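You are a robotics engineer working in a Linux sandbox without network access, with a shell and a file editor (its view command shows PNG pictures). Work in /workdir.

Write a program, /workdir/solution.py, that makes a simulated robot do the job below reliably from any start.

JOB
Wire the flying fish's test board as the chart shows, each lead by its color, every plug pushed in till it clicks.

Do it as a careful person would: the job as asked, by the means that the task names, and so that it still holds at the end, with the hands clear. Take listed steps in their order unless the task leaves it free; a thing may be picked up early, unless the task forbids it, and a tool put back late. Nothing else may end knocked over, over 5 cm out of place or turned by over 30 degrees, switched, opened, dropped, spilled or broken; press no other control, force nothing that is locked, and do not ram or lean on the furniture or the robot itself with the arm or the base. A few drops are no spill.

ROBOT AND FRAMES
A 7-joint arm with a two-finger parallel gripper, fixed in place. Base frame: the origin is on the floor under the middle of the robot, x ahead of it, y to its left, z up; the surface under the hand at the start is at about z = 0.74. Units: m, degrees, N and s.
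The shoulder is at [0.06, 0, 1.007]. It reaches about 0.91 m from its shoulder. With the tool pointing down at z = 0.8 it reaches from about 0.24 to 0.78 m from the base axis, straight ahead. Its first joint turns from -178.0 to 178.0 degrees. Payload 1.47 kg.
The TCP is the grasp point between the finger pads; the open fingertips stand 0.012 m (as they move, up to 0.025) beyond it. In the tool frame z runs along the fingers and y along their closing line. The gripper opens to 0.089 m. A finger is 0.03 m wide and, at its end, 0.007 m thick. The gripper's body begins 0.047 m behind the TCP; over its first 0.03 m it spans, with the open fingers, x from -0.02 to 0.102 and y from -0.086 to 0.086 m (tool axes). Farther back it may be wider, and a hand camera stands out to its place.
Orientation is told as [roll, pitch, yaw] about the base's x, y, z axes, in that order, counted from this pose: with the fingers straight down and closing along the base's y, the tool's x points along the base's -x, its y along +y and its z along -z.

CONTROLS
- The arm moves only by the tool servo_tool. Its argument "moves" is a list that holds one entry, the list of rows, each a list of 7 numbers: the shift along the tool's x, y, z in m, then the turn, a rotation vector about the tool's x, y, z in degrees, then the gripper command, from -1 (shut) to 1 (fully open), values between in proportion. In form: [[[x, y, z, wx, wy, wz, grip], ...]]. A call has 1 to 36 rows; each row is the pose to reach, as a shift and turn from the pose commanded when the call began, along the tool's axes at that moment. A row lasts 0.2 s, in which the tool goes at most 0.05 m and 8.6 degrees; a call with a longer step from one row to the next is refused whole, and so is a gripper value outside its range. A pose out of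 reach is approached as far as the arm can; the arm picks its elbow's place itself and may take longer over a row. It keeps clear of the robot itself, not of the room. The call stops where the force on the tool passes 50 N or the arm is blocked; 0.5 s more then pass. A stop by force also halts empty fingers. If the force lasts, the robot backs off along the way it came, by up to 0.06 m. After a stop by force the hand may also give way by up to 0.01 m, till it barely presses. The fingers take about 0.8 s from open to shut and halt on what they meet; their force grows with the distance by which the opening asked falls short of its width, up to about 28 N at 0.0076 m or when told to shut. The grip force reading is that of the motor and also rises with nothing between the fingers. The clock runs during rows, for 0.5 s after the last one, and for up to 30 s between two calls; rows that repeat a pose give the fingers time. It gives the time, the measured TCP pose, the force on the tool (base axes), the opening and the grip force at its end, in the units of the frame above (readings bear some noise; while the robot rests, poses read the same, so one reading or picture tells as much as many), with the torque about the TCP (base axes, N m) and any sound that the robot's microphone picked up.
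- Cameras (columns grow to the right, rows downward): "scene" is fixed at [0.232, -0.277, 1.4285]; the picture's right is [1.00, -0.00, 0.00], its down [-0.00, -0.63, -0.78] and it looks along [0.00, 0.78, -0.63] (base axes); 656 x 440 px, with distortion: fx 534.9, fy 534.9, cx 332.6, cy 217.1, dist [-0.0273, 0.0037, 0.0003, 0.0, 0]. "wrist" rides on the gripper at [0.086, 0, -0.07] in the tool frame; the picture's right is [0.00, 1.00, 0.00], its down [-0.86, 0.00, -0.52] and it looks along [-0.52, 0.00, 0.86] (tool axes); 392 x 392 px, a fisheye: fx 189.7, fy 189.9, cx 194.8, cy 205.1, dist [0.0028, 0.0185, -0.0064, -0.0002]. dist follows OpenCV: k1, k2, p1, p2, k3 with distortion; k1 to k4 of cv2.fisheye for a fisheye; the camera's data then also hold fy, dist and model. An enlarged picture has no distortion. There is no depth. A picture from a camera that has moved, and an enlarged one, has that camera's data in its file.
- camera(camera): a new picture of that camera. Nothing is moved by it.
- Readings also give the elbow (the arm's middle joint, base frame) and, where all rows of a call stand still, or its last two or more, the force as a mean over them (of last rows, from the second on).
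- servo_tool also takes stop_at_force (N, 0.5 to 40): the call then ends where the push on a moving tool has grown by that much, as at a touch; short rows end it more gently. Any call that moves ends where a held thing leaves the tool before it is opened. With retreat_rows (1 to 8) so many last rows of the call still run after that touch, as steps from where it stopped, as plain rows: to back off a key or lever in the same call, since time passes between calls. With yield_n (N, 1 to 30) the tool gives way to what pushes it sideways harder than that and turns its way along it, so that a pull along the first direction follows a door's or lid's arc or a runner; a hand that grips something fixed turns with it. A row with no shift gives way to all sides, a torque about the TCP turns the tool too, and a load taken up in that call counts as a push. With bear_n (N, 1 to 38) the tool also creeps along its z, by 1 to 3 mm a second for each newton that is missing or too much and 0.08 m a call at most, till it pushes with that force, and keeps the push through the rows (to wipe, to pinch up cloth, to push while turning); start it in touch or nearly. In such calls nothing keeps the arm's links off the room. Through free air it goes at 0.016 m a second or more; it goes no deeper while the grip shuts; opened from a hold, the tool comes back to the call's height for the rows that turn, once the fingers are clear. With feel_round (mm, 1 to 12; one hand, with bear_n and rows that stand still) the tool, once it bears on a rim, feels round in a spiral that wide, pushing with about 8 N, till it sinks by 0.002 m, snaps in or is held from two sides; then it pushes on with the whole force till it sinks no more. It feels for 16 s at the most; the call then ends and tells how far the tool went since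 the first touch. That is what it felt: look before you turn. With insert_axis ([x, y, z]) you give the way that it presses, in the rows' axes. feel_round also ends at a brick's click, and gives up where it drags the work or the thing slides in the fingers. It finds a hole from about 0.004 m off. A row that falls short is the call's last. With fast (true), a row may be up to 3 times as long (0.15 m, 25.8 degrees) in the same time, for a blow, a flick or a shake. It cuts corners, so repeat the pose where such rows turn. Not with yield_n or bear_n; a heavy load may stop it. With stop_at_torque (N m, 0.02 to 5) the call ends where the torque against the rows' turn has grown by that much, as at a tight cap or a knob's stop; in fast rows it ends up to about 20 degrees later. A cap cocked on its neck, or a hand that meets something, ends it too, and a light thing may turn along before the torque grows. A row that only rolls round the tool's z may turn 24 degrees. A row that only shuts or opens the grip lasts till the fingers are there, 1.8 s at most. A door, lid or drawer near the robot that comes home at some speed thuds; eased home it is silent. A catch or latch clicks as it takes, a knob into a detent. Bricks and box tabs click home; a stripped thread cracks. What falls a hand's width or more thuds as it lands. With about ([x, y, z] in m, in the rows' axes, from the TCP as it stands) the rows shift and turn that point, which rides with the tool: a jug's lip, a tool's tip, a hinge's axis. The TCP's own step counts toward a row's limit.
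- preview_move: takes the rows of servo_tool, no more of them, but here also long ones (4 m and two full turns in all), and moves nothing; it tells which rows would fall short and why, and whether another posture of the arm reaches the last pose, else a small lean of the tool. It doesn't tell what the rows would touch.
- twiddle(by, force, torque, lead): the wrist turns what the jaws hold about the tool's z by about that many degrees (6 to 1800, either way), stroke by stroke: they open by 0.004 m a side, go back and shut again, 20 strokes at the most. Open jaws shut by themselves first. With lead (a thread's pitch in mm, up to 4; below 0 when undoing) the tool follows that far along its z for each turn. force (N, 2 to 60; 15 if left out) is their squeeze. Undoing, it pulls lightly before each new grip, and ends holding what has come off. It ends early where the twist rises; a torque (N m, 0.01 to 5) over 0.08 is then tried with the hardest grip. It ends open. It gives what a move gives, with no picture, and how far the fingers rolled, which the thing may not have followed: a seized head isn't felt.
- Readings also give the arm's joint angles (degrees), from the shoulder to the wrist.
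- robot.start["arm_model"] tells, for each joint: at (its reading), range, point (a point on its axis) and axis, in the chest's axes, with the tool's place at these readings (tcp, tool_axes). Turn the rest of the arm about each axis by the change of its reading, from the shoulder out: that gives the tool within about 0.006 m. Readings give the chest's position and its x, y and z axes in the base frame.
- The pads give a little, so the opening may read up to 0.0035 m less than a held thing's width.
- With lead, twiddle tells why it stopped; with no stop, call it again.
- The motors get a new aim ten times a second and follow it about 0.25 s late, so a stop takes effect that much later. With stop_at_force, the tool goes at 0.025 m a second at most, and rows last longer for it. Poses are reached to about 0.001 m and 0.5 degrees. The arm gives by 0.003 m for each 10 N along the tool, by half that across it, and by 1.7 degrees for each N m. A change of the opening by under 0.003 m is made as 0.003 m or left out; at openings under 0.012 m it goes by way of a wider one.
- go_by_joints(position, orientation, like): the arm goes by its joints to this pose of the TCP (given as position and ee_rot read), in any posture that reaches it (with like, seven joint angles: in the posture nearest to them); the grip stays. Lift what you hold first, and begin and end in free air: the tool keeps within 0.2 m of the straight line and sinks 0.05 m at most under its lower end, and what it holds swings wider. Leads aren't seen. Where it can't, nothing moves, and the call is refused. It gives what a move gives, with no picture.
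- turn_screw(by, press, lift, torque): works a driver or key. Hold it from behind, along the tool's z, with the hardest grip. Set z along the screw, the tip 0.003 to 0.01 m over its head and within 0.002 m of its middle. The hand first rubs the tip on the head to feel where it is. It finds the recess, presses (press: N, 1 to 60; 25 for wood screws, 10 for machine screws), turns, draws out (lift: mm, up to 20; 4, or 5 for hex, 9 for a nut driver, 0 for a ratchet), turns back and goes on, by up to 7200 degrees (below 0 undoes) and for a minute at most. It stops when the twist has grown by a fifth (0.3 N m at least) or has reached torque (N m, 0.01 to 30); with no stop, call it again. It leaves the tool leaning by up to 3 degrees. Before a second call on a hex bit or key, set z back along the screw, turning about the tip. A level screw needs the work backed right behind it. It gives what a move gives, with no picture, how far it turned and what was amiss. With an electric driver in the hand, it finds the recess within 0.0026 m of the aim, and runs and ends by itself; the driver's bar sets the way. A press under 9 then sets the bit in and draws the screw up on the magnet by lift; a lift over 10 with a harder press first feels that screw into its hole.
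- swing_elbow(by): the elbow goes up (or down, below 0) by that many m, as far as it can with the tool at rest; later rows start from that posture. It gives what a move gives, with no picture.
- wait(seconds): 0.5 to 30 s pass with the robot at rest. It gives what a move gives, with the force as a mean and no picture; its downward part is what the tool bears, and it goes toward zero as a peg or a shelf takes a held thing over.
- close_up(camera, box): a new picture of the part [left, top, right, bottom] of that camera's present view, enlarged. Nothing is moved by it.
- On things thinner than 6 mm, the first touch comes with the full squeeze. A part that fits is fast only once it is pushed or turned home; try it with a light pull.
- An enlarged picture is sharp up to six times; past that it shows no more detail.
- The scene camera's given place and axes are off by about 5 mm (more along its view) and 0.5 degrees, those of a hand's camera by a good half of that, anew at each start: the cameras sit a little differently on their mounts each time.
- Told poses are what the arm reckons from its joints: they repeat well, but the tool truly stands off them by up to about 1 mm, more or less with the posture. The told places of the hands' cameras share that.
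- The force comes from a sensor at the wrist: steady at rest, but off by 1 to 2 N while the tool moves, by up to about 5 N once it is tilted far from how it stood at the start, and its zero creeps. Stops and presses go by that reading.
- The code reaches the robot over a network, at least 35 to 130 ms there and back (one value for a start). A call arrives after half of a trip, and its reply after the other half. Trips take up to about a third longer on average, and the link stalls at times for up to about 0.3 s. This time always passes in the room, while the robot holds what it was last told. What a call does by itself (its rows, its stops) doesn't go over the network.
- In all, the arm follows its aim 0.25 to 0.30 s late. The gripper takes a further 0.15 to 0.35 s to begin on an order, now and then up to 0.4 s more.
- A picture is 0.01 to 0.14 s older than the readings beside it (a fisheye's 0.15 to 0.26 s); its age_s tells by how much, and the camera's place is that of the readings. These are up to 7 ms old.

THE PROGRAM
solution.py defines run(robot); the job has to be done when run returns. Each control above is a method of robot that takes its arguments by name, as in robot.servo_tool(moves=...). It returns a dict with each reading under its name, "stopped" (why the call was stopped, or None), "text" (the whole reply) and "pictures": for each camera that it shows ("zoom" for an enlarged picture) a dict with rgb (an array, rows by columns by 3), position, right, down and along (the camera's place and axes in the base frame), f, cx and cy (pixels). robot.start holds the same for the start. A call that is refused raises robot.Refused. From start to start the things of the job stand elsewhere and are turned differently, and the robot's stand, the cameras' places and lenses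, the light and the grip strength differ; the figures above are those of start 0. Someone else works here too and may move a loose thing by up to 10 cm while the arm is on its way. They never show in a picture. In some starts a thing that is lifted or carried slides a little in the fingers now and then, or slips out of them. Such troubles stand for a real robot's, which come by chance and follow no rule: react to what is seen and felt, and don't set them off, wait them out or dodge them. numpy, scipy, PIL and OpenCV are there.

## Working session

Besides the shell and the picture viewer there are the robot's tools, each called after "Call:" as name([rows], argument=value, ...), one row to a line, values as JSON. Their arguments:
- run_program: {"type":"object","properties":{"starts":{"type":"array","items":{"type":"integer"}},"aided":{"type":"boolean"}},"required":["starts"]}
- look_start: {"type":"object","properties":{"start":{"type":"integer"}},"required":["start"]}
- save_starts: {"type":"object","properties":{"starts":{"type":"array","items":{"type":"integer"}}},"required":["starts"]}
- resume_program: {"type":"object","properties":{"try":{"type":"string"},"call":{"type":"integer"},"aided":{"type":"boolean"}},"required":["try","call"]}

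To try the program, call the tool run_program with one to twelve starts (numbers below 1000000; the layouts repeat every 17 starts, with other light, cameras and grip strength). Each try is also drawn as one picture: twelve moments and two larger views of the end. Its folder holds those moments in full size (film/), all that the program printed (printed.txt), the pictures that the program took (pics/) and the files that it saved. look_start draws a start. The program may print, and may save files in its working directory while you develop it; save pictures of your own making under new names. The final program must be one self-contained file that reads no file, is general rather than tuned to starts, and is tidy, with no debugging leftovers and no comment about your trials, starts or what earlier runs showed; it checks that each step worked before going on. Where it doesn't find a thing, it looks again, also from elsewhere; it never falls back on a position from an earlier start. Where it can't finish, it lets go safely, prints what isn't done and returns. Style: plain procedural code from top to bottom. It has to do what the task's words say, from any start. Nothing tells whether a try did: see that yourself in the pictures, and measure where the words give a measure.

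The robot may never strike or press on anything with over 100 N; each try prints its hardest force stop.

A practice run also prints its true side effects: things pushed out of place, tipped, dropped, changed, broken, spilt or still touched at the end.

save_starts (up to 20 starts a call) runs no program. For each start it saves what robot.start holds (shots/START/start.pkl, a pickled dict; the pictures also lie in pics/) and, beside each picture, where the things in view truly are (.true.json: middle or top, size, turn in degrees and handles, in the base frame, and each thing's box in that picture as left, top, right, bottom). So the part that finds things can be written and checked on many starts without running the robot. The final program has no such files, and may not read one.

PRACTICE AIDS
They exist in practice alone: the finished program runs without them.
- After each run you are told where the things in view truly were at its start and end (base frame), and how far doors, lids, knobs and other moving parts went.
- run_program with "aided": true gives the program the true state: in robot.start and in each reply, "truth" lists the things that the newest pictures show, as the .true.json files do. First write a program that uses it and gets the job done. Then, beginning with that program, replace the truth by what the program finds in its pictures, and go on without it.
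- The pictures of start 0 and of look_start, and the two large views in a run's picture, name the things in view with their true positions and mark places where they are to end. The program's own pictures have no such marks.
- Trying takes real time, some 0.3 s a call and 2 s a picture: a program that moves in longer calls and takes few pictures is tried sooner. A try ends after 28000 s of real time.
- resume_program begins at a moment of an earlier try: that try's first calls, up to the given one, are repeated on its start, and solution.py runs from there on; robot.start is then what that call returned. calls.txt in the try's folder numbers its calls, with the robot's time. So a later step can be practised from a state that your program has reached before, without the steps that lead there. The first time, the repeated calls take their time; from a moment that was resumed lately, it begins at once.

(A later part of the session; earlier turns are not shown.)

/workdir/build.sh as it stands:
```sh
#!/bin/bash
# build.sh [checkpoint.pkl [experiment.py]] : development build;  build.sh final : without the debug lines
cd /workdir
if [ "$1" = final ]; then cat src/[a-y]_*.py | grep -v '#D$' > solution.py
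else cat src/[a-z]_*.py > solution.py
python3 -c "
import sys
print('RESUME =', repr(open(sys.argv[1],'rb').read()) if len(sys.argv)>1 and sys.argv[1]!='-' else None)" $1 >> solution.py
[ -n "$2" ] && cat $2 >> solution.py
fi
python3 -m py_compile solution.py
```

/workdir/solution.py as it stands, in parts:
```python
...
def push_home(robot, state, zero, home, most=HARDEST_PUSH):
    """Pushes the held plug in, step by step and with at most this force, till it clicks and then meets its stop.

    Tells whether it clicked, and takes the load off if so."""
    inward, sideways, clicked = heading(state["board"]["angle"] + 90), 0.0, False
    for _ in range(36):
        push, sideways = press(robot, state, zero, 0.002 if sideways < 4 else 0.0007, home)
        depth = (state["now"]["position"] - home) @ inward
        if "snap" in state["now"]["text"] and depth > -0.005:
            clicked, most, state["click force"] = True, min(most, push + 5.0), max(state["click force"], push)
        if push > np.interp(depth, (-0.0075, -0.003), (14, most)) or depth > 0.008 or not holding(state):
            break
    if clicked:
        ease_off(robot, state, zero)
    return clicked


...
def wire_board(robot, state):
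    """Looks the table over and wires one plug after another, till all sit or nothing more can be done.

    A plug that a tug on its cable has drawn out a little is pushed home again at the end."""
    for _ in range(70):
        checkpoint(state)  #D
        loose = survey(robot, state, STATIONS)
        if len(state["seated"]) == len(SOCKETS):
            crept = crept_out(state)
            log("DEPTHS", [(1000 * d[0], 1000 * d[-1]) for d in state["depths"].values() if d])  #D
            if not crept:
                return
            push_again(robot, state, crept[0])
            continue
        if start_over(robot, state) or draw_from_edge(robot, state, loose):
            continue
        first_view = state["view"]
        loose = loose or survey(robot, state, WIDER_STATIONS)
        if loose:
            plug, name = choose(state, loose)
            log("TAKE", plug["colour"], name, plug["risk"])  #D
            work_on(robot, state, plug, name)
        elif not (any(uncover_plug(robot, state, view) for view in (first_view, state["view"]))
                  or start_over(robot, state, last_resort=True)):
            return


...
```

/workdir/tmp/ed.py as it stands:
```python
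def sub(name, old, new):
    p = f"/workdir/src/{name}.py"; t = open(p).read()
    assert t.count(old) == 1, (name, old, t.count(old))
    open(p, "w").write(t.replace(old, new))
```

```bash
cd /workdir && python3 - <<'E'
exec(open('tmp/ed.py').read())
sub("j_run", "for _ in range(70):", "for _ in range(100):")
sub("h_plug", "for _ in range(36):\n        push, sideways", "for _ in range(70):\n        push, sideways")
E
./build.sh final && python3 tmp/lint.py; awk 'length>120' solution.py; wc -l solution.py; cp solution.py tmp/final_c.py; rm -rf src_v7; cp -r src src_v7; sed -n 1,420p solution.py
```

```text
unused top set()
once: ['model', 'fisheye', 'fy', 'maxiter', 'xyz', 'z', 'joint angles', 'zoom', 'scene', 'snap', 'text', ' if missing else ']
1240 solution.py
"""Wires the flying fish's test board: five leads, ten plugs, each pushed into its socket till it clicks.

The board is found in the pictures, and the wrist camera is calibrated on its sockets. Then, plug by plug: look the
table over, pick the plug that lies best, drag it clear if other cables cover it, grip it, see how it sits in the
fingers, and push it home by feel. Each look over the table also checks the plugs that are in already.
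"""
import cv2
import numpy as np
from scipy import ndimage
from scipy.optimize import least_squares, minimize
from scipy.spatial.transform import Rotation

CHART = [("red", "BATTERY", "SWITCH IN"), ("black", "SWITCH OUT", "RECEIVER PWR"), ("yellow", "RECEIVER 1", "POD"),
         ("blue", "RECEIVER 2", "TAIL"), ("green", "RECEIVER 3", "LAMP")]
LEADS = {colour: set(sockets) for colour, *sockets in CHART}

# The board, in its own frame: s runs along it from the PWR socket, d is the depth behind the front faces, h the
# height over the table.
SOCKETS = {"BATTERY": -0.195, "SWITCH IN": -0.121, "SWITCH OUT": -0.079, "RECEIVER PWR": 0.0, "RECEIVER 1": 0.04,
           "RECEIVER 2": 0.08, "RECEIVER 3": 0.12, "TAIL": 0.2, "POD": 0.275, "LAMP": 0.35}
SOCKET_HEIGHT = 0.034
MODULE_HEIGHT, MODULE_DEPTH = 0.062, 0.058
# Each module: its span in s, and its log brightness and blueness against the table.
MODULES = [(-0.222, -0.167, -0.75, 0.9), (-0.14, -0.06, -0.65, 0.05), (-0.023, 0.143, -1.4, 0.0),
           (0.173, 0.227, 0.1, 0.0), (0.248, 0.302, 0.1, 0.0), (0.323, 0.377, 0.1, 0.0)]
BASE_SPAN, BASE_FRONT, BASE_HEIGHT = (-0.25, 0.405), -0.01, 0.012
UP = np.array([0.0, 0.0, 1.0])


def heading(angle):
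    """The level unit vector at this angle (degrees)."""
    return np.array([np.cos(np.radians(angle)), np.sin(np.radians(angle)), 0.0])


def wrap(angle):
    return (angle + 180.0) % 360.0 - 180.0


def project(pic, points):
    """Pixels of base frame points; points behind the camera land outside the picture."""
    rel = np.atleast_2d(points) - pic["position"]
    x, y, z = rel @ pic["right"], rel @ pic["down"], rel @ pic["along"]
    if pic.get("model") == "fisheye":
        radius = np.maximum(np.hypot(x, y), 1e-9)
        theta = np.arctan2(radius, z)
        scale = theta * (1 + sum(k * theta ** (2 * i + 2) for i, k in enumerate(pic["dist"]))) / radius
        scale = np.where(theta < 1.05, scale, 1e4)
    else:
        scale = 1 / np.maximum(z, 1e-4)
        if "dist" in pic:
            r2 = np.minimum((x * x + y * y) * scale ** 2, 2.0)
            scale = scale * (1 + pic["dist"][0] * r2 + pic["dist"][1] * r2 * r2)
    return np.stack([pic["cx"] + pic["f"] * x * scale, pic["cy"] + pic.get("fy", pic["f"]) * y * scale], -1)


def sample(pic, points, image=None):
    """The picture's values at base frame points (any leading shape), NaN where it doesn't show them."""
    image = pic["rgb"] if image is None else image
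    grid = points.reshape(-1, points.shape[-2], 3) if points.ndim > 1 else points.reshape(1, 1, 3)
    uv = np.clip(project(pic, grid.reshape(-1, 3)), -10, 1e4).astype(np.float32).reshape(*grid.shape[:2], 2)
    out = cv2.remap(image.astype(np.float32), uv[..., 0], uv[..., 1], cv2.INTER_LINEAR,
                    borderMode=cv2.BORDER_CONSTANT, borderValue=(np.nan,) * 4)
    return out.reshape(points.shape[:-1] + image.shape[2:])


def plane(origin, across, downward, columns, rows):
    """A grid of points: rows by columns by 3."""
    return origin + np.arange(columns)[None, :, None] * across + np.arange(rows)[:, None, None] * downward


def board_point(board, s, d, h):
    s, d, h = (np.asarray(v, float)[..., None] for v in (s, d, h))
    return board["origin"] + s * heading(board["angle"]) + d * heading(board["angle"] + 90) + h * UP


def board_coords(board, point):
    rel = np.asarray(point) - board["origin"]
    return rel @ heading(board["angle"]), rel @ heading(board["angle"] + 90), rel @ UP


def board_pattern():
    """Sample places on and around the board (s, d, h) with the brightness and blueness expected there."""
    rows = []
    for left, right, bright, blue in MODULES:
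        for s in np.linspace(left + 0.008, right - 0.008, int((right - left) / 0.018) + 1):
            rows += [(s, d, MODULE_HEIGHT, bright, blue) for d in (0.012, 0.046)]
            rows.append((s, 0.0, 0.022, bright, blue))
    for s in np.arange(-0.24, 0.4, 0.03):
        rows += [(s, BASE_FRONT + 0.002, BASE_HEIGHT, -0.4, -0.7), (s, -0.03, 0.0, 0.0, 0.0)]
    for s in (BASE_SPAN[0] - 0.03, BASE_SPAN[1] + 0.03):
        rows += [(s, d, 0.0, 0.0, 0.0) for d in (-0.02, 0.0, 0.02)]
    return np.array(rows)


def board_features(pic):
    logs = np.log(cv2.GaussianBlur(pic["rgb"].astype(np.float32), (0, 0), 1.0) + 5)
    return np.dstack([logs.mean(2), logs[..., 2] - logs[..., 0]])


def find_board(pic, table, near=None):
    """The board's rough pose in one picture (anywhere, or near an earlier find), and its likeness (0 to 1)."""
    feature, pattern = board_features(pic), board_pattern()
    wanted = pattern[:, 3:] - pattern[:, 3:].mean(0)
    wanted = (wanted / np.sqrt((wanted ** 2).sum(0))).astype(np.float32)
    if near is None:
        middle, cell, reach, angles = np.zeros(2), 0.0125, 68, np.arange(-180, 180, 4)
    else:
        middle, cell, reach, angles = near["origin"][:2], 0.004, 12, near["angle"] + np.arange(-4, 5)
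    size, margin = 2 * reach + 1, int(0.46 / cell)
    corner, full = middle - (reach + margin) * cell, size + 2 * margin
    maps = {h: sample(pic, plane(np.append(corner, table + h), cell * heading(0), cell * heading(90), full, full),
                      feature) for h in set(pattern[:, 2])}
    for values in maps.values():
        values[np.isnan(values[..., 0])] = np.median(feature, (0, 1))
    best = (-1.0, 0.0, 0.0, 0.0)
    for angle in angles:
        offsets = board_point({"origin": np.zeros(3), "angle": angle}, *pattern[:, :3].T)
        cells = np.round(offsets[:, :2] / cell).astype(int) + margin
        stack = np.array([maps[h][j:j + size, i:i + size] for (i, j), h in zip(cells, pattern[:, 2])])
        stack -= stack.mean(0)
        score = (np.einsum("njic,nc->jic", stack, wanted) / np.sqrt((stack * stack).sum(0) + 1.0)).mean(2)
        j, i = np.unravel_index(score.argmax(), score.shape)
        best = max(best, (score[j, i], middle[0] + (i - reach) * cell, middle[1] + (j - reach) * cell, angle))

    def mismatch(x):
        points = board_point({"origin": np.array([x[0], x[1], table]), "angle": x[2]}, *pattern[:, :3].T)
        values = sample(pic, points, feature)
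        if np.isnan(values[:, 0]).mean() > 0.5:
            return 0.0
        values = np.nan_to_num(values - np.nanmean(values, 0))
        return -((values * wanted).sum(0) / np.sqrt((values ** 2).sum(0) + 1.0)).mean()

    start = np.array(best[1:])
    simplex = np.vstack([start, start + np.diag([cell / 2, cell / 2, 1.0])])
    fit = minimize(mismatch, start, method="Nelder-Mead", options={"initial_simplex": simplex, "maxiter": 150})
    return {"origin": np.array([fit.x[0], fit.x[1], table]), "angle": fit.x[2]}, -fit.fun


FINGERS_DOWN = np.diag([-1.0, 1.0, -1.0])
SHOULDER = np.array([0.06, 0.0, 1.007])
FULL_OPENING = 0.089
CAMERA_PLACE = np.array([0.086, 0.0, -0.07])
TIP = 0.025         # how far the nearly shut fingertips stand beyond the TCP


def tool_axes(reading):
    return Rotation.from_euler("xyz", reading["ee_rot"], degrees=True).as_matrix() @ FINGERS_DOWN


def upright(yaw, lean=(0.0, 0.0, 0.0)):
    """Tool axes with the fingers down at this yaw, then leant by a rotation vector (degrees) in these axes."""
    return (Rotation.from_euler("z", yaw, degrees=True).as_matrix() @ FINGERS_DOWN
            @ Rotation.from_rotvec(lean, degrees=True).as_matrix())


def bearing(point):
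    return np.degrees(np.arctan2(point[1] - SHOULDER[1], point[0] - SHOULDER[0]))


def wrist_yaw(reading):
    """The tool's yaw, counted on through the wrist's whole range rather than wrapped."""
    middle = bearing(reading["position"]) - 180 - reading["joint angles"][6]
    return middle + wrap(reading["ee_rot"][2] - middle)


def yaw_in_range(yaw, point, spare=12.0):
    """The yaw nearest to this one (or a full turn from it) that the wrist reaches at this place."""
    middle = bearing(point) - 180
    return middle + float(np.clip(wrap(yaw - middle), spare - 180, 180 - spare))


def is_at(reading, place, yaw):
    return np.linalg.norm(np.subtract(reading["position"], place)) < 0.004 and abs(wrist_yaw(reading) - yaw) < 2


def servo(robot, state, rows, **options):
    grip = -1.0 if state["opening"] <= 0 else 2 * state["opening"] / FULL_OPENING - 1
    state["now"] = robot.servo_tool(moves=[[[float(v) for v in row] + [grip] for row in rows]], **options)
    return state["now"]


def set_opening(robot, state, opening):
    state["opening"] = opening
    return servo(robot, state, [[0.0] * 6])


def raise_elbow(robot, state):
    """Brings the elbow back up where it has strayed to one side. Tells whether it moved."""
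    elbow = np.array(state["now"]["elbow"])
    if abs((elbow - SHOULDER) @ heading(bearing(state["now"]["position"]) + 90)) > 0.055:
        state["now"] = robot.swing_elbow(by=0.2)
    return np.linalg.norm(state["now"]["elbow"] - elbow) > 0.01


def move(robot, state, target, yaw, lean=(0.0, 0.0, 0.0), speed=0.2, turn=40.0, **options):
    """Takes the TCP straight to the target, in as many calls as it needs; gives the last reply."""
    for _ in range(40):
        now = state["now"]
        axes, start = tool_axes(now), wrist_yaw(now)
        shift = axes.T @ (np.asarray(target) - now["position"])
        leaning = Rotation.from_matrix(upright(start).T @ axes).as_rotvec(degrees=True)
        angle = np.hypot(yaw - start, np.linalg.norm(lean - leaning))
        count = int(np.ceil(max(np.linalg.norm(shift) / (0.2 * speed), angle / (0.2 * turn), 1)))
        rows = []
        for part in np.arange(1, min(count, 20) + 1) / count:
            pose = upright(start + part * (yaw - start), leaning + part * (lean - leaning))
            rows.append([*(part * shift), *Rotation.from_matrix(axes.T @ pose).as_rotvec(degrees=True)])
        reply = servo(robot, state, rows + rows[-1:] * (count <= 20) * (1 if options else 2), **options)
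        if reply["stopped"]:
            break
        swung = not options and raise_elbow(robot, state)
        if is_at(reply, target, yaw) or is_at(reply, now["position"], start) and not swung:
            break
    return state["now"]


def haul(robot, state, target, yaw, lean=(0.0, 0.0, 0.0)):
    """Moves with a lead in the fingers, through brief snags but not against a taut cable. Tells whether it arrived."""
    for _ in range(6):
        start, width = state["now"], state["now"]["grip_width"]
        reply = move(robot, state, target, yaw, lean, speed=0.05, turn=25.0, stop_at_force=state["pull"])
        headway = np.linalg.norm(np.subtract(reply["position"], start["position"])) > 0.004
        if not reply["stopped"] or not headway or reply["grip_width"] < width - 0.003:
            break
    return np.linalg.norm(np.subtract(reply["position"], target)) < 0.005


def camera_over(point, yaw):
    """Where the TCP stands when the wrist camera is at this point."""
    return point - upright(yaw) @ CAMERA_PLACE


def corrected(pic, error):
    """The picture with its camera's place and axes put right by the mounting error (shift, rotation vector)."""
    axes = np.column_stack([pic["right"], pic["down"], pic["along"]])
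    right, down, along = (axes @ Rotation.from_rotvec(error[3:]).as_matrix()).T
    return dict(pic, position=pic["position"] + axes @ error[:3], right=right, down=down, along=along)


def find_ring(pic, board, s, reach):
    """The pixel of the socket's middle, looked for within reach of its expected place, or None."""
    cell, half = 0.0004, 28
    span = half + int(reach / cell)
    across, downward = cell * heading(board["angle"]), -cell * UP
    corner = board_point(board, s, 0.0, SOCKET_HEIGHT) - span * (across + downward)
    face = sample(pic, plane(corner, across, downward, 2 * span + 1, 2 * span + 1)).mean(2)
    if np.isnan(face).any():
        return None
    radius = np.hypot(*np.mgrid[-half:half + 1, -half:half + 1]) * cell
    hole, ring, ground = (0.0, 1.0, 0.1) if s < MODULES[3][0] else (0.0, 0.5, 1.0)
    drawn = np.where(radius < 0.0034, hole, np.where(radius < 0.009, ring, ground)).astype(np.float32)
    score = cv2.matchTemplate(face, cv2.GaussianBlur(drawn, (0, 0), 2.0), cv2.TM_CCOEFF_NORMED)
    j, i = np.unravel_index(score.argmax(), score.shape)
    if score[j, i] < 0.85 or min(i, j) == 0 or max(i, j) == len(score) - 1:
        return None
    di, dj = (0.5 * (a - c) / (a - 2 * b + c) for a, b, c in (score[j, i - 1:i + 2], score[j - 1:j + 2, i]))
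    return project(pic, corner + (i + di + half) * across + (j + dj + half) * downward)[0]


def fit_board(pics, board):
    """The board's pose and the wrist camera's mounting error that best explain the sockets seen in these pictures.

    Also gives the names of the sockets that were seen where the fit puts them."""
    names, places = list(SOCKETS), np.array(list(SOCKETS.values()))
    table = board["origin"][2]
    x = np.r_[board["origin"][:2], board["angle"], np.zeros(6)]

    def posed(x):
        return {"origin": np.array([x[0], x[1], table]), "angle": x[2]}

    def misses(x, seen):
        return np.array([project(corrected(pic, x[3:]), board_point(posed(x), places[k], 0.0, SOCKET_HEIGHT))[0] - uv
                         for pic, k, uv in seen]).reshape(-1, 2)

    for reach in (0.016, 0.008, 0.003):
        seen = [(pic, k, find_ring(corrected(pic, x[3:]), posed(x), s, reach))
                for pic in pics for k, s in enumerate(places)]
        seen = [entry for entry in seen if entry[2] is not None]
        x = least_squares(lambda x: np.r_[misses(x, seen).ravel(), x[3:6] / 0.015, x[6:] / 0.02], x, loss="soft_l1",
                          f_scale=0.5, x_scale=[1e-3, 1e-3, 0.1] + [1e-3] * 6).x
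    fitting = [names[k] for (_, k, _), miss in zip(seen, misses(x, seen)) if np.hypot(*miss) < 1.0]
    return posed(x), x[3:], fitting


# Each lead's tint against the table: log(red / green), and log(red and green / blue).
TINTS = {"red": (0.93, 0.54), "yellow": (0.14, 0.93), "blue": (-0.37, -0.71), "green": (-0.67, 0.12)}
# The plug from the pin's tip to the cable: places along its axis, from the front of its body (the nose), and radii.
PLUG_RADIUS, PIN_LENGTH, PLUG_WAIST = 0.006, 0.009, 0.016
PLUG_PROFILE = np.array([(PIN_LENGTH, 0.0), (PIN_LENGTH, 0.0017), (0.0072, 0.0027), (0.0, 0.0027), (0.0, PLUG_RADIUS),
                         (-0.026, PLUG_RADIUS), (-0.026, 0.0043), (-0.037, 0.0028), (-0.037, 0.0017), (-0.042, 0.0017)])
# The bars whose means over a colour's map sum to about 1.4 at the nose of a plug.
PLUG_BARS = [(-25, -1, 0, 5, 1.0), (-25, -1, 8, 12, -0.8), (2, 9, 0, 6, -0.4), (-36, -27, 0, 2, 0.3),
             (-38, -30, 5, 8, -0.15), (-50, -39, 0, 3, 0.25)]


def tints(rgb):
    logs = np.log(rgb + 4.0)
    return logs.mean(-1), np.stack([logs[..., 0] - logs[..., 1], logs[..., :2].mean(-1) - logs[..., 2]], -1)


def outline(pic, corners, grow=0):
    """The picture's pixels that the convex hull of these points covers."""
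    mask = np.zeros(pic["rgb"].shape[:2], np.uint8)
    cv2.fillConvexPoly(mask, cv2.convexHull(np.clip(project(pic, corners), -3000, 3000).round().astype(np.int32)), 1)
    return cv2.dilate(mask, np.ones((2 * grow + 1,) * 2, np.uint8)) > 0


def box_corners(*spans):
    return np.array(np.meshgrid(*spans)).reshape(3, -1).T


def paint(pic, state, distance):
    """Adds to the picture how much each pixel looks like each lead (0 to 1), for things at about this distance."""
    per_mm = pic["f"] / distance / 1000
    bright, tint = tints(cv2.GaussianBlur(pic["rgb"].astype(np.float32), (0, 0), max(0.6, 0.25 * per_mm)))
    tint -= state["table tint"]
    strength = np.linalg.norm(tint, axis=-1)
    maps = {}
    for colour, wanted in TINTS.items():
        along = tint @ np.array(wanted) / np.dot(wanted, wanted)
        hue = along * np.linalg.norm(wanted) / (strength + 1e-6)
        maps[colour] = np.clip((along - 0.3) / 0.3, 0, 1) * np.clip((hue - 0.85) / 0.06, 0, 1)
    window = np.ones((int(32 * per_mm) | 1,) * 2, np.uint8)
    ground = cv2.morphologyEx(bright, cv2.MORPH_CLOSE, window)
    dark = np.clip((ground - bright - 0.65) / 0.3, 0, 1) * np.clip((0.4 - strength) / 0.14, 0, 1)
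    shine = cv2.getStructuringElement(cv2.MORPH_ELLIPSE, (int(5.5 * per_mm) | 1,) * 2)
    maps["black"] = cv2.morphologyEx(dark, cv2.MORPH_CLOSE, shine) * np.clip((ground - bright - 0.15) / 0.15, 0, 1)
    base = box_corners((BASE_SPAN[0] - 0.002, BASE_SPAN[1] + 0.002), (BASE_FRONT - 0.002, 0.07), (0.0, BASE_HEIGHT))
    wood = outline(pic, board_point(state["board"], *base.T))
    maps["yellow"][wood] *= np.clip((tint[wood][:, 1] - 0.75) / 0.15, 0, 1)
    maps = {colour: values.astype(np.float32) for colour, values in maps.items()}
    return {**pic, "per metre": 1000 * per_mm, "maps": maps}


def bar_sums(flat, angle, bars):
    """At each cell of a millimetre map, the weighted means of the map over pairs of bars that lie at this angle.

    A pair of bars runs from back to front, and from inner to outer on both sides (mm)."""
    reach = max(max(-back, front) + outer for back, front, _, outer, _ in bars)
    rows, columns = np.mgrid[-reach:reach + 1, -reach:reach + 1]
    cos, sin, _ = heading(angle)
    x, y = columns * cos + rows * sin, np.abs(rows * cos - columns * sin)
    kernel = np.zeros(x.shape, np.float32)
    for back, front, inner, outer, weight in bars:
        part = (x >= back) & (x <= front) & (y >= inner) & (y <= outer)
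        kernel[part] += weight / part.sum()
    return cv2.filter2D(flat.astype(np.float32), -1, kernel, borderType=cv2.BORDER_CONSTANT)


def table_grid(board, s_span, d_span):
    """Points a millimetre apart at the height of a lying plug's axis: columns run along s, rows along d."""
    return plane(board_point(board, s_span[0], d_span[0], PLUG_RADIUS), 0.001 * heading(board["angle"]),
                 0.001 * heading(board["angle"] + 90), round(np.ptp(s_span) * 1000), round(np.ptp(d_span) * 1000))


def find_plugs(pic, board, colour, grid):
    """Likely plugs of this colour lying on that grid of the table, the likeliest first."""
    flat = np.nan_to_num(sample(pic, grid, pic["maps"][colour]))
    angles = np.arange(0, 360, 10)
    scores = np.array([bar_sums(flat, angle, PLUG_BARS) for angle in angles])
    best, turned, plugs = scores.max(0), scores.argmax(0), []
    rows, columns = np.mgrid[:flat.shape[0], :flat.shape[1]]
    back = np.array([heading(a) for a in angles])[turned] * 13
    middles = np.dstack([columns - back[..., 0], rows - back[..., 1]])
    while best.max() > 0.8 and len(plugs) < 5:
        j, i = np.unravel_index(best.argmax(), best.shape)
        axis = heading(board["angle"] + angles[turned[j, i]])
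        plugs.append({"colour": colour, "nose": grid[j, i], "axis": axis, "score": float(best[j, i])})
        offset = middles - middles[j, i]
        along, square = offset @ back[j, i, :2] / 13, (offset ** 2).sum(-1)
        best[(along > -42) & (along < 24) & (square - along ** 2 < 81) | (square < 110)] = 0
    return plugs


def waist(plug):
    """The point on the plug's axis where the fingers take it."""
    return plug["nose"] - PLUG_WAIST * plug["axis"]


def plug_frame(axis):
    """Rows: along the plug, level to its left, and up from it."""
    side = np.cross(UP, axis) / np.linalg.norm(np.cross(UP, axis))
    return np.array([axis, side, np.cross(axis, side)])


def plug_outline(plug, eye):
    """Points on the plug's outline as seen from the eye, counted from its nose, and their outward directions."""
    axis, view = plug["axis"], eye - plug["nose"]
    side = np.cross(axis, view) / np.linalg.norm(np.cross(axis, view))
    toward, points, normals = np.cross(side, axis), [], []
    for front, back in zip(PLUG_PROFILE, PLUG_PROFILE[1:]):
        run, rim = back - front, max(front[1], back[1])
        outward = np.array([run[1], -run[0]]) / np.linalg.norm(run)
        count = int(np.ceil(np.linalg.norm(run) / (0.002 if run[0] else 0.0005)))
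        for place, radius in front + run * (np.arange(count)[:, None] + 0.5) / count:
            bulge = 0.0 if run[0] else -np.sign((view @ axis - place) * outward[0]) * np.sqrt(rim ** 2 - radius ** 2)
            for hand in (side, -side):
                points.append(place * axis + radius * hand + bulge * toward)
                normals.append(outward[0] * axis + outward[1] * hand)
    return np.array(points), np.array(normals)


def plug_pixels(pic, plug, margin):
    """The picture's pixels that the plug covers, with a margin (m)."""
    return outline(pic, plug["nose"] + plug_outline(plug, pic["position"])[0], round(margin * pic["per metre"]))


def fit_plug(pics, plug, leeway):
    """Fits the plug's outline to the edges and its colour in the pictures, by drawing poses ever nearer the best ones.

    Leeway: how far its waist may lie off along, across and up (m), and it may be turned and tipped (degrees)."""
    images = [np.dstack([pic["rgb"] / np.percentile(pic["rgb"], 80), pic["maps"][plug["colour"]]]) for pic in pics]
    draws, frame = np.random.default_rng(0), plug_frame(plug["axis"])
    poses, best = draws.uniform(-1, 1, (4000, 5)) * leeway, plug
    for gap in np.geomspace(0.0015, 0.0002, 16):
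        turns = Rotation.from_rotvec(poses[:, 3:] @ [frame[2], -frame[1]], degrees=True).as_matrix()
        noses = waist(plug) + poses[:, :3] @ frame + PLUG_WAIST * turns @ plug["axis"]
        scores = np.zeros(len(poses))
        for pic, image in zip(pics, images):
            points, normals = plug_outline(plug, pic["position"] + plug["nose"] - best["nose"])
```

```bash
cd /workdir && sed -n 420,880p solution.py
```

```text
            points, normals = plug_outline(plug, pic["position"] + plug["nose"] - best["nose"])
            smooth = cv2.GaussianBlur(image.astype(np.float32), (0, 0), 0.5 * gap * pic["per metre"])
            smooth[pic.get("fingers", False)] = np.nan
            rims = ((points + way * gap * normals) @ turns.transpose(0, 2, 1) for way in (-1, 1))
            inner, outer = (sample(pic, noses[:, None] + rim, smooth) for rim in rims)
            edges = np.tanh(np.linalg.norm((inner - outer)[..., :3], axis=-1) / 0.4)
            colours = np.where(points @ plug["axis"] > 1e-4, -inner[..., 3], inner[..., 3] - outer[..., 3])
            scores += np.nan_to_num(edges + colours * gap / 0.002).mean(1) / len(pics)
        order = np.argsort(-scores)[:60]
        best = dict(plug, nose=noses[order[0]], axis=turns[order[0]] @ plug["axis"], edges=scores[order[0]])
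        kept = poses[order]
        steps = 0.7 * (kept[draws.integers(60, size=600)] - kept[draws.integers(60, size=600)])
        steps += draws.normal(size=(600, 5)) * gap * [0.1, 0.1, 0.1, 300, 300]
        poses = np.clip(np.vstack([kept, np.tile(kept[:30], (20, 1)) + steps]), -leeway, leeway)
    backward, across = -0.002 * best["axis"], 0.003 * frame[1]
    inside = plane(best["nose"] + backward - across, backward, across, 12, 3)
    best["filled"] = np.mean([np.nan_to_num(sample(pic, inside, pic["maps"][plug["colour"]])).mean() for pic in pics])
    return best


TRAVEL_HEIGHT = 0.115       # of the TCP over the table: the fingertips then clear everything on the board
FREE_HEIGHT = 0.23          # and here they are beyond the reach of a lead that is plugged in at both ends
# Where the camera stands to look over the table (s, d, h): as a rule, and when a plug is missing.
STATIONS = [(s, -0.09, 0.3) for s in (-0.16, 0.09, 0.34)]
WIDER_STATIONS = [(s, -0.12, 0.32) for s in (-0.35, -0.2, 0.0, 0.22, 0.44)]
TABLE_SPANS = (-0.52, 0.6), (-0.31, -0.002)


def close_look(robot, state, points):
    """An enlarged, calibrated and painted wrist picture that shows these points."""
    now, mount = state["now"], state["mount"]
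    axes = tool_axes(now)
    view = dict(mount, position=now["position"] + axes @ mount["position"],
                **{name: axes @ mount[name] for name in ("right", "down", "along")})
    view = corrected(view, state["error"])
    pixels = np.clip(project(view, points), 2, np.array(mount["rgb"].shape[1::-1]) - 2)
    box = [int(v) for v in (*pixels.min(0), *np.ceil(pixels.max(0)))]
    pic = corrected(robot.close_up(camera="wrist", box=box)["pictures"]["zoom"], state["error"])
    return paint(pic, state, (np.mean(points, 0) - pic["position"]) @ pic["along"])


def travel(robot, state, target, yaw):
    """Goes to the target with an empty hand, rising clear of the board first.

    The fingers stay apart, so that they can't pinch a cable that has ridden up with them."""
    here, height = state["now"]["position"], state["board"]["origin"][2] + TRAVEL_HEIGHT
    if here[2] < height - 0.02:
        move(robot, state, np.append(here[:2], height), wrist_yaw(state["now"]))
    state["opening"] = 0.035
    return move(robot, state, np.append(target[:2], max(target[2], height)), yaw)


def locate_board(robot, state):
    """Finds the board roughly, measures the table's height, then calibrates on the sockets. Tells if that worked."""
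    table = state["board"]["origin"][2]
    raise_elbow(robot, state)
    for attempt, swing in enumerate((0, 0, 45, -45, -90)):
        if attempt:
            place = SHOULDER + 0.42 * heading(bearing(robot.start["position"]) + swing) + 0.12 * UP
            move(robot, state, place, bearing(place) - (25 if attempt > 1 else 90))
        pics = [robot.camera(camera=name)["pictures"][name] for name in ("scene", "wrist")[:1 + (attempt > 0)]]
        board, likeness = max((find_board(pic, table) for pic in pics), key=lambda found: found[1])
        if likeness < (0.6 if attempt == 0 else 0.5):
            continue
        place = board_point(board, 0.075, -0.16, 0.4)
        move(robot, state, camera_over(place, bearing(place) - 25), bearing(place) - 25)
        pic = robot.camera(camera="wrist")["pictures"]["wrist"]
        state["board"], likeness = find_board(pic, table, board)
        if likeness < 0.6:
            continue
        front = plane(board_point(state["board"], -0.2, -0.22, 0.0), 0.005 * heading(board["angle"]),
                      0.005 * heading(board["angle"] + 90), 110, 40)
        state["table tint"] = np.nanmedian(tints(sample(pic, front))[1], (0, 1))
        feel_table(robot, state, pic)
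        if calibrate(robot, state):
            return True
    return False


def feel_table(robot, state, pic):
    """Measures the table's height with a light touch at the barest of some spots in front of the board."""
    board = state["board"]

    def unevenness(spot):
        patch = sample(pic, plane(spot - [0.03, 0.03, 0], 0.002 * heading(0), 0.002 * heading(90), 31, 31))
        return np.nan_to_num(np.ptp(np.log(patch + 4), axis=(0, 1)).max(), nan=9.0)

    spots = [board_point(board, s, d, 0.0) for s in np.arange(-0.2, 0.36, 0.03) for d in (-0.09, -0.12, -0.15, -0.18)]
    spot = min(spots, key=unevenness)
    yaw, state["opening"] = bearing(spot) - 25, 0.0
    move(robot, state, spot + (TIP + 0.03) * UP, yaw)
    reply = move(robot, state, spot + (TIP - 0.03) * UP, yaw, speed=0.015, stop_at_force=2.0)
    if reply["stopped"]:
        board["origin"][2] = reply["position"][2] - TIP


def calibrate(robot, state):
    """Views the sockets from three sides, and fits the board's pose and the wrist camera's mounting to that."""
    board, pics = state["board"], []
    views = ([(s, -0.12, bearing(board_point(board, s, -0.04, 0.0)) - 25) for s in (-0.14, 0.06, 0.27)]
             + [(s, -0.11, board["angle"]) for s in (0.22, 0.02, -0.2)]
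             + [(s, -0.11, board["angle"] - 180) for s in (-0.1, 0.12, 0.34)])
    for s, d, yaw in views:
        place = board_point(board, s, d, 0.185)
        yaw = yaw_in_range(yaw, place)
        travel(robot, state, camera_over(place, yaw), yaw)
        pics.append(robot.camera(camera="wrist")["pictures"]["wrist"])
    state["board"], state["error"], sightings = fit_board(pics, board)
    return len(sightings) >= 18 and len(set(sightings)) >= 8


def socket_point(state, name, depth=0.0):
    return board_point(state["board"], SOCKETS[name], depth, SOCKET_HEIGHT)


def table_view(board, pics):
    """The table from straight above, a millimetre a pixel, pieced together from the nearest of these pictures."""
    grid = table_grid(board, *TABLE_SPANS)
    colours = np.array([sample(pic, grid) for pic in pics])
    distances = np.array([np.linalg.norm(grid - pic["position"], axis=-1) for pic in pics])
    nearest = (distances + np.isnan(colours[..., 0])).argmin(0)
    rgb = np.choose(nearest[..., None], colours)
    bright = tints(rgb)[0]
    steps = np.median(np.nan_to_num(np.abs(bright[4:124] - bright[:120]))[:, 270:920], axis=1)
    off_table = np.isnan(bright)
    off_table[:steps.argmax() + 6] |= steps.max() > 0.06
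    maps = {colour: np.where(off_table, 0, np.choose(nearest, [sample(pic, grid, pic["maps"][colour]) for pic in pics]))
            for colour in pics[0]["maps"]}
    return {"position": grid[0, 0] + 100 * UP, "right": heading(board["angle"]), "down": heading(board["angle"] + 90),
            "along": -UP, "f": 1e5, "cx": 0.0, "cy": 0.0, "per metre": 1000.0, "rgb": np.nan_to_num(rgb), "maps": maps,
            "grid": grid, "off table": off_table, "margin": ndimage.distance_transform_edt(~off_table) / 1000}


def other_leads(view, colour):
    return np.max([values for other, values in view["maps"].items() if other != colour], axis=0)


def check_sockets(state, pics, judge):
    """Moves the seated plugs to a map of their own in each picture. Gives those that hang in a socket, not clicked in.

    With judge, it also notes how deep each seated plug sits, and unlists those that aren't home."""
    inward, hanging = heading(state["board"]["angle"] + 90), []
    for pic in pics:
        pic["maps"]["seated"] = np.zeros_like(pic["maps"]["black"])
    for colour, *sockets in CHART:
        for name in sockets:
            pic = min(pics, key=lambda pic: np.linalg.norm(pic["position"] - socket_point(state, name)))
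            guess = {"colour": colour, "nose": socket_point(state, name, -0.003), "axis": inward, "socket": name}
            spine = guess["nose"] - np.linspace(0.006, 0.02, 8)[:, None] * inward
            body = sample(pic, spine, pic["maps"][colour]).mean()
            if np.isnan(body) or name not in state["seated"] and body < 0.3:
                continue
            plug = fit_plug([pic], guess, np.array([0.006, 0.006, 0.0, 3.0, 0.0]))
            depth, likeness = board_coords(state["board"], plug["nose"])[1], plug["edges"] + 0.25 * plug["filled"]
            if name in state["seated"] and (likeness > 0.36 and depth > -0.0045 or not judge):
                state["depths"][name] += [depth] * judge
                for each in pics:
                    covered = plug_pixels(each, plug, 0.0015)
                    each["maps"][colour][covered], each["maps"]["seated"][covered] = 0, 1
            else:
                state["seated"].discard(name)
                if likeness > 0.32 and name not in state["vacant"]:
                    hanging.append(dict(plug, score=1.2))
    return hanging


def survey(robot, state, stations):
    """Looks down on the table from these stations. Gives the plugs that are still to be pushed in."""
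    board, pics = state["board"], []
    yaw, here = board["angle"] - 90, board_coords(board, state["now"]["position"])[0]
    for s, d, h in stations[::1 if here < stations[len(stations) // 2][0] else -1]:
        place = board_point(board, s, d, h)
        travel(robot, state, camera_over(place, yaw), yaw_in_range(yaw, place))
        spread = board_point(board, [s - 0.14, s + 0.14, s, s], [-0.14, -0.14, 0.005, -0.28], 0.0)
        pics.append(close_look(robot, state, spread))
    loose = check_sockets(state, pics, stations is STATIONS)
    view = state["view"] = table_view(board, pics)
    for colour, sockets in LEADS.items():
        hanging = [plug for plug in loose if plug["colour"] == colour]
        wanted = len(sockets - state["seated"]) - len(hanging)
        found = find_plugs(view, board, colour, view["grid"]) if wanted else []
        found = [plug for plug in found if plug["score"] > (0.95 if stations is STATIONS else 0.85)
                 and all(np.linalg.norm((plug["nose"] - other["nose"])[:2]) > 0.02 for other in hanging)
                 and sum(np.linalg.norm(plug["nose"] - spot) < 0.012 for spot in state["unconfirmed"]) < 2]
        loose += [fit_plug([view], plug, np.array([0.003, 0.003, 0.0, 8.0, 0.0])) for plug in found[:wanted]]
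    return loose


NOSE_IN_HAND = np.array([0.021, 0.0, TIP - PLUG_RADIUS])
# One side of the nearly shut hand, from the fingertip up: how far it stands out beyond the pad, its z, its half width.
FINGER_OUTLINE = np.array([(0.0, TIP, 0.015), (0.0075, TIP, 0.015), (0.0075, 0.0175, 0.015),
                           (0.014, 0.0175, 0.015), (0.014, -0.012, 0.015), (0.018, -0.018, 0.01),
                           (0.029, -0.029, 0.007), (0.052, -0.038, 0.007)])


def hand_points(opening):
    """Points on the underside of the hand and its camera, in the tool frame."""
    steps = np.arange(0, len(FINGER_OUTLINE) - 0.99, 0.2)
    out, z, half = (np.interp(steps, np.arange(len(FINGER_OUTLINE)), column) for column in FINGER_OUTLINE.T)
    fingers = [np.stack([x * half, side * (opening / 2 + out), z], 1) for x in (-1, -0.33, 0.33, 1) for side in (-1, 1)]
    return np.vstack(fingers + [box_corners((-0.02, 0.02), (-0.05, 0.0, 0.05), (-0.045,)),
                                box_corners((0.075, 0.102), (-0.017, 0.0, 0.017), (-0.058,))])


def clearance(state, points):
    """The least distance from these points to the board and to what is plugged into it."""
    blocks = [(*BASE_SPAN, BASE_FRONT, 0.07, BASE_HEIGHT + 0.001)]
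    blocks += [(left, right, 0.0, MODULE_DEPTH, MODULE_HEIGHT) for left, right, _, _ in MODULES]
    blocks += [(left, right, 0.036, MODULE_DEPTH, MODULE_HEIGHT + 0.016) for left, right, _, _ in MODULES[1:]]
    blocks += [(SOCKETS[name] - PLUG_RADIUS, SOCKETS[name] + PLUG_RADIUS, -0.04, 0.0, SOCKET_HEIGHT + PLUG_RADIUS)
               for name in state["seated"]]
    left, right, front, back, top = np.array(blocks).T[:, :, None]
    s, d, h = board_coords(state["board"], points)
    gaps = np.array([np.maximum(left - s, s - right), np.maximum(front - d, d - back), h - top])
    return (np.linalg.norm(np.maximum(gaps, 0), axis=0) + np.minimum(gaps.max(0), 0)).min()


def clutter_map(pic, plug, along, side):
    """Where other cables lie round the plug: a millimetre a cell, the nose at row 30 and column 75."""
    corner = plug["nose"] - 0.075 * along - 0.03 * side - 0.002 * UP
    grid, clutter = plane(corner, 0.001 * along, 0.001 * side, 120, 61), np.zeros((61, 120))
    for colour, values in pic["maps"].items():
        if colour == "black":
            values = values * ((values > 0.97) | ~plug_pixels(pic, plug, 0.007))
        if colour in (plug["colour"], "black"):
            values = values * ~plug_pixels(pic, plug, 0.002)
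        flat = np.nan_to_num(sample(pic, grid, values))
        if colour == plug["colour"]:
            flat[24:37, :40] = 0
            flat[27:34, 52:73] = sample(pic, grid[27:34, 52:73], pic["maps"][colour]) < 0.2
        clutter = np.maximum(clutter, flat)
    return clutter


def plan_grip(state, pic, plug):
    """The least risky way to set the fingers down round a plug without landing on a cable or touching the board.

    They may land ahead of their place or behind it and slide there, which pushes crossing cables away."""
    facing = np.degrees(np.arctan2(plug["axis"][1], plug["axis"][0]))
    along, side, table = heading(facing), heading(facing + 90), state["board"]["origin"][2]
    clutter = clutter_map(pic, plug, along, side) * ("socket" not in plug)
    bodies = cv2.dilate(cv2.erode(clutter, cv2.getStructuringElement(cv2.MORPH_ELLIPSE, (9, 9))), np.ones((7, 25)))
    yaw = yaw_in_range(facing - 180, plug["nose"], 8.0)
    askew = 0.03 * np.radians(abs(wrap(yaw - facing + 180)))
    tip = np.degrees(np.arcsin(plug["axis"][2]))
    options, rows = [], np.arange(61) - 30
    for left in (8.5, 11.0, 14.0):
        for right in (8.5, 11.0, 14.0):
            under = (rows > left - 2) & (rows < left + 9) | (rows < 2 - right) & (rows > -right - 9)
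            between = (rows <= left - 2) & (rows >= 2 - right)
            for ahead in (0, 6, 12, 18, 24, 30, 36, -8, -16, -24, -32) if abs(tip) < 10 else (0,):
                columns = slice(37 + ahead, 72 + ahead)
                risk = clutter[under, columns].sum() + 0.7 * clutter[between, columns].sum()
                risk += 0.5 * bodies[(rows < left + 16) & (rows > -right - 16), columns].sum()
                risk += (0.3 * ahead + 4) * (ahead > 0) + (10 - 0.4 * ahead) * (ahead < 0)
                risk += 0.8 * (abs(left - 11) + abs(right - 11)) + 0.1 * clutter[between, 37:72].sum() * (ahead != 0)
                options += [(risk + abs(roll), risk, left / 1000 + askew, right / 1000 + askew, ahead / 1000, roll)
                            for roll in (0, -5, 5, -10, 10)]
    for _, risk, left, right, ahead, roll in sorted(options):
        lean = (roll, tip if abs(tip) > 4 and not ahead else 0.0, 0.0)
        axes = upright(yaw, lean)
        hand = hand_points(left + right) @ axes.T
        lowest, place = table - hand[:, 2].min(), plug["nose"] - axes @ NOSE_IN_HAND
        flat = ahead != 0 or place[2] < lowest + 0.002
        place[2] = lowest if flat else place[2] - 0.0005
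        landing = place + ahead * along + (left - right) / 2 * side
        if min(clearance(state, where + hand) for where in (place, landing)) > 0.0015:
            return {"risk": risk, "yaw": yaw, "lean": lean, "opening": left + right, "place": place, "landing": landing,
                    "overshoot": 0.02 * along * (ahead < 0), "flat": flat}
    return None


def inspect_plug(robot, state, plug):
    """Finds the plug afresh in two close views and fits its pose. Gives it and the view from above, or None."""
    board, pics = state["board"], []
    facing = np.degrees(np.arctan2(plug["axis"][1], plug["axis"][0]))
    yaw, along, side = yaw_in_range(facing - 180, plug["nose"]), heading(facing), heading(facing + 90)
    side *= 1 if side @ heading(board["angle"] + 90) < 0 else -1
    middle = plug["nose"] - 0.013 * along
    for aside in (0.07, 0.0):
        travel(robot, state, camera_over(middle + 0.018 * along + aside * side + 0.18 * UP, yaw), yaw)
        pics.append(close_look(robot, state, middle + 0.05 * np.array([along, -along, side, -side])))
    s, d, _ = board_coords(board, middle)
    fits = [fit_plug(pics, plug, np.array([0.007, 0.005, 0.004, 5.0, 10.0]))] if "socket" in plug else []
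    grid = table_grid(board, (s - 0.07, s + 0.07), (d - 0.07, d + 0.07))
    for seen in find_plugs(pics[1], board, plug["colour"], grid):
        if np.linalg.norm((seen["nose"] - 0.013 * seen["axis"] - middle)[:2]) < 0.02:
            for nose, axis in ((seen["nose"], seen["axis"]), (seen["nose"] - 0.026 * seen["axis"], -seen["axis"])):
                guess = dict(seen, nose=nose + 0.007 * UP, axis=axis)
                fits.append(fit_plug(pics, guess, np.array([0.004, 0.004, 0.01, 10.0, 35.0])))
    fitted = max(fits, key=lambda fit: fit["edges"], default=None)
    sure = fitted is not None and fitted["filled"] > 0.4 and fitted["edges"] > 0.2
    if "socket" in plug and not (sure and "socket" in fitted):
        state["vacant"].add(plug["socket"])
    return (fitted, pics[1]) if sure else None


def lower_fingers(robot, state, plan):
    """Takes the parted fingers down to their landing, gently at the end. Gives how far above it they stopped."""
    yaw, lean, landing = plan["yaw"], plan["lean"], plan["landing"]
    outward = -upright(yaw, lean)[:, 2]
    state["opening"] = plan["opening"]
    move(robot, state, landing + 0.075 * outward, yaw, lean)
    move(robot, state, landing + (0.045 if state["seated"] else 0.022) * outward, yaw, lean)
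    if not move(robot, state, landing + 0.008 * outward, yaw, lean, speed=0.025, stop_at_force=4.0)["stopped"]:
        move(robot, state, landing - 0.004 * plan["flat"] * outward, yaw, lean, speed=0.012, stop_at_force=2.0)
    return state["now"]["position"][2] - landing[2]


def grip_plug(robot, state, plan):
    """Sets the fingers down as planned and shuts them. Tells whether they hold just a plug."""
    yaw, lean, place = plan["yaw"], plan["lean"], plan["place"].copy()
    if lower_fingers(robot, state, plan) > 0.003:
        return False
    if np.linalg.norm(plan["landing"] - place) > 0.004:
        place[2] = state["now"]["position"][2] + 0.0007
        move(robot, state, np.append(state["now"]["position"][:2], place[2]), yaw, lean)
        for goal in [place + plan["overshoot"]] * int(plan["overshoot"].any()) + [place]:
            move(robot, state, goal, yaw, lean, speed=0.025, stop_at_force=6.0)
    width = set_opening(robot, state, 0.0)["grip_width"]
    return 0.0105 < width < 0.0135


def let_go(robot, state):
    """Opens a little, draws the fingers straight out, then rises till no cable can still cling to them.

    Where a cable holds the hand back, it opens wider and gives way to the pull."""
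    now = state["now"]
    axes, yaw = tool_axes(now), wrist_yaw(now)
    lean = Rotation.from_matrix(upright(yaw).T @ axes).as_rotvec(degrees=True)
    least = state["opening"] or max(0.02, now["grip_width"] + 0.006)
    for wider in (0.0, 0.01, 0.025):
        zero = np.array(set_opening(robot, state, min(least + wider, FULL_OPENING))["ft_force"])
        if haul(robot, state, now["position"] - 0.05 * axes[:, 2], yaw, lean):
            break
    for opening, bearable in ((0.035, 4.0), (0.06, 5.0), (0.02, 6.0), (0.06, 8.0), (0.035, 12.0), (0.035, 20.0)):
        here, state["opening"] = np.array(state["now"]["position"][:2]), opening
        top = np.append(here * min(1.0, 0.58 / np.linalg.norm(here)), state["board"]["origin"][2] + FREE_HEIGHT)
        if not move(robot, state, top, yaw, speed=0.04, stop_at_force=bearable)["stopped"]:
            return
        pull = (state["now"]["ft_force"] - zero) * [1, 1, 0]
        haul(robot, state, state["now"]["position"] + 0.04 * pull / (np.linalg.norm(pull) + 0.2), yaw)


CARRY_HEIGHT = 0.075        # of the TCP over the table
STIFFNESS = 2500.0          # N/m, a little more than the arm shows at the fingertips
HARDEST_PUSH = 41.0         # N, about where a plug slides in the fingers
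# Where the pin is aimed, one try after another: along the board and up from the socket's middle.
AIMS = [(0.0, 0.0), (0.0, 0.0), (0.0, 0.0025), (0.0, -0.0025), (0.0025, 0.0), (-0.0025, 0.0)]


def holding(state):
    return 0.009 < state["now"]["grip_width"] < 0.015


def carry(robot, state, target, yaw, lean=(0.0, 0.0, 0.0)):
    """Moves the held plug. Tells whether it arrived, still held."""
    return haul(robot, state, target, yaw, lean) and holding(state)


def lift_clear(robot, state):
    """Takes the held plug out from under the sockets, then up to the carrying height."""
    board, yaw = state["board"], wrist_yaw(state["now"])
    s, d, h = board_coords(board, state["now"]["position"])
    if d > -0.07 and not carry(robot, state, board_point(board, s, -0.075, h + 0.014), yaw):
        return False
    return carry(robot, state, board_point(board, s, min(d, -0.075), CARRY_HEIGHT), yaw)


def plug_in_hand(robot, state, colour):
    """The held plug's nose and axis in the tool frame, from a close view; None if no such plug shows.

    One view tells distance poorly, so the depth at which the plug was gripped counts too, as far as it fits."""
    axes, tcp = tool_axes(state["now"]), np.array(state["now"]["position"])
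    pic = close_look(robot, state, tcp + box_corners((-0.02, 0.048), (-0.016, 0.016), (0.02,)) @ axes.T)
    left, right = (box_corners((-0.016, 0.016), (side * 0.0075, side * 0.03), (-0.03, TIP + 0.002)) for side in (-1, 1))
    pic["fingers"] = outline(pic, tcp + left @ axes.T) | outline(pic, tcp + right @ axes.T)
    guess = {"colour": colour, "nose": tcp + axes @ [NOSE_IN_HAND[0], 0.0, state["grip depth"]], "axis": axes[:, 0]}
    fits = [fit_plug([pic], guess, np.array([0.015, 0.004, slide, 2.0, 35.0])) for slide in (0.0007, 0.012)]
    plug, weights = max(fits, key=lambda fit: fit["edges"]), [np.exp(fit["edges"] / 0.01) for fit in fits]
    nose, axis = (np.average([fit[part] for fit in fits], 0, weights) for part in ("nose", "axis"))
    nose, axis = axes.T @ (nose - tcp), axes.T @ axis
    return (nose, axis) if plug["filled"] > 0.5 and plug["edges"] > 0.25 else None


def press(robot, state, zero, advance, aim=None):
    """One step along the sockets' axis, giving way to any sideways force (or, while free, closing in on the aim).

    Gives the force with which the hand then pushes inward, and the sideways force."""
    inward = heading(state["board"]["angle"] + 90)
    force = state["now"]["ft_force"] - zero
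    free = aim is not None and np.linalg.norm(force) < 1.2
    shift = 0.7 * (aim - state["now"]["position"]) if free else force / STIFFNESS
    shift += (advance - shift @ inward) * inward
    force = servo(robot, state, [[*(shift @ tool_axes(state["now"])), 0.0, 0.0, 0.0]])["ft_force"] - zero
    return -force @ inward, np.linalg.norm(force - (force @ inward) * inward)


def ease_off(robot, state, zero):
    """Gives way till the held plug bears no load."""
    inward = heading(state["board"]["angle"] + 90)
    for _ in range(10):
        force = state["now"]["ft_force"] - zero
        if np.linalg.norm(force) > 2.5:
            press(robot, state, zero, np.clip(force @ inward / STIFFNESS, -0.004, 0.004))


def push_home(robot, state, zero, home, most=HARDEST_PUSH):
    """Pushes the held plug in, step by step and with at most this force, till it clicks and then meets its stop.

    Tells whether it clicked, and takes the load off if so."""
    inward, sideways, clicked = heading(state["board"]["angle"] + 90), 0.0, False
    for _ in range(70):
        push, sideways = press(robot, state, zero, 0.002 if sideways < 4 else 0.0007, home)
        depth = (state["now"]["position"] - home) @ inward
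        if "snap" in state["now"]["text"] and depth > -0.005:
            clicked, most, state["click force"] = True, min(most, push + 5.0), max(state["click force"], push)
        if push > np.interp(depth, (-0.0075, -0.003), (14, most)) or depth > 0.008 or not holding(state):
            break
    if clicked:
        ease_off(robot, state, zero)
    return clicked


def pull_out(robot, state, zero, home):
    """Draws the held plug straight back till its pin is clear of the socket. Tells whether it is."""
    inward = heading(state["board"]["angle"] + 90)
    for _ in range(25):
        push, _ = press(robot, state, zero, -0.003)
        if (state["now"]["position"] - home) @ inward < -PIN_LENGTH - 0.003 or push < -38:
            break
    ease_off(robot, state, zero)
    return holding(state) and (state["now"]["position"] - home) @ inward < -PIN_LENGTH - 0.001


def crowding(state, colour):
    """How much of the room round each pixel of the table's view is taken by other leads or off the table (0 to 1)."""
    view = state["view"]
    return cv2.GaussianBlur(np.maximum(other_leads(view, colour), view["off table"]).astype(np.float32), (0, 0), 18)


def lay_out(robot, state, colour):
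    """Lifts the held plug till its cable hangs straight, which opens loops at its tail, and brings it down aslant."""
    board, anchors = state["board"], [SOCKETS[name] for name in LEADS[colour] & state["seated"]]
    s = anchors[0] if anchors else board_coords(board, state["now"]["position"])[0]
    ends = board_point(board, np.array([end for end in (s - 0.25, s + 0.25) if abs(end - 0.08) < 0.4]), -0.15, 0.045)
    end = ends[np.nan_to_num(sample(state["view"], ends, crowding(state, colour)), nan=1.0).argmin()]
    yaw = yaw_in_range(board["angle"] + (0 if board_coords(board, end)[0] < s else 180), end)
    top = board_point(board, s, -0.12, CABLE_LENGTH + 0.1)
    if carry(robot, state, board_point(board, s, -0.12, CARRY_HEIGHT), yaw):
        move(robot, state, top, yaw, speed=0.025, stop_at_force=4.0)
        carry(robot, state, end, yaw)


def seat_plug(robot, state, colour, name):
    """Takes the held plug to its socket, sees how it lies in the fingers and pushes it home. Tells if it clicked."""
    board, socket = state["board"], socket_point(state, name)
    along, inward = heading(board["angle"]), heading(board["angle"] + 90)
    yaw = yaw_in_range(board["angle"] - 90, socket)
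    for across, up in AIMS:
        if not carry(robot, state, board_point(board, SOCKETS[name], -0.075, CARRY_HEIGHT), yaw):
```

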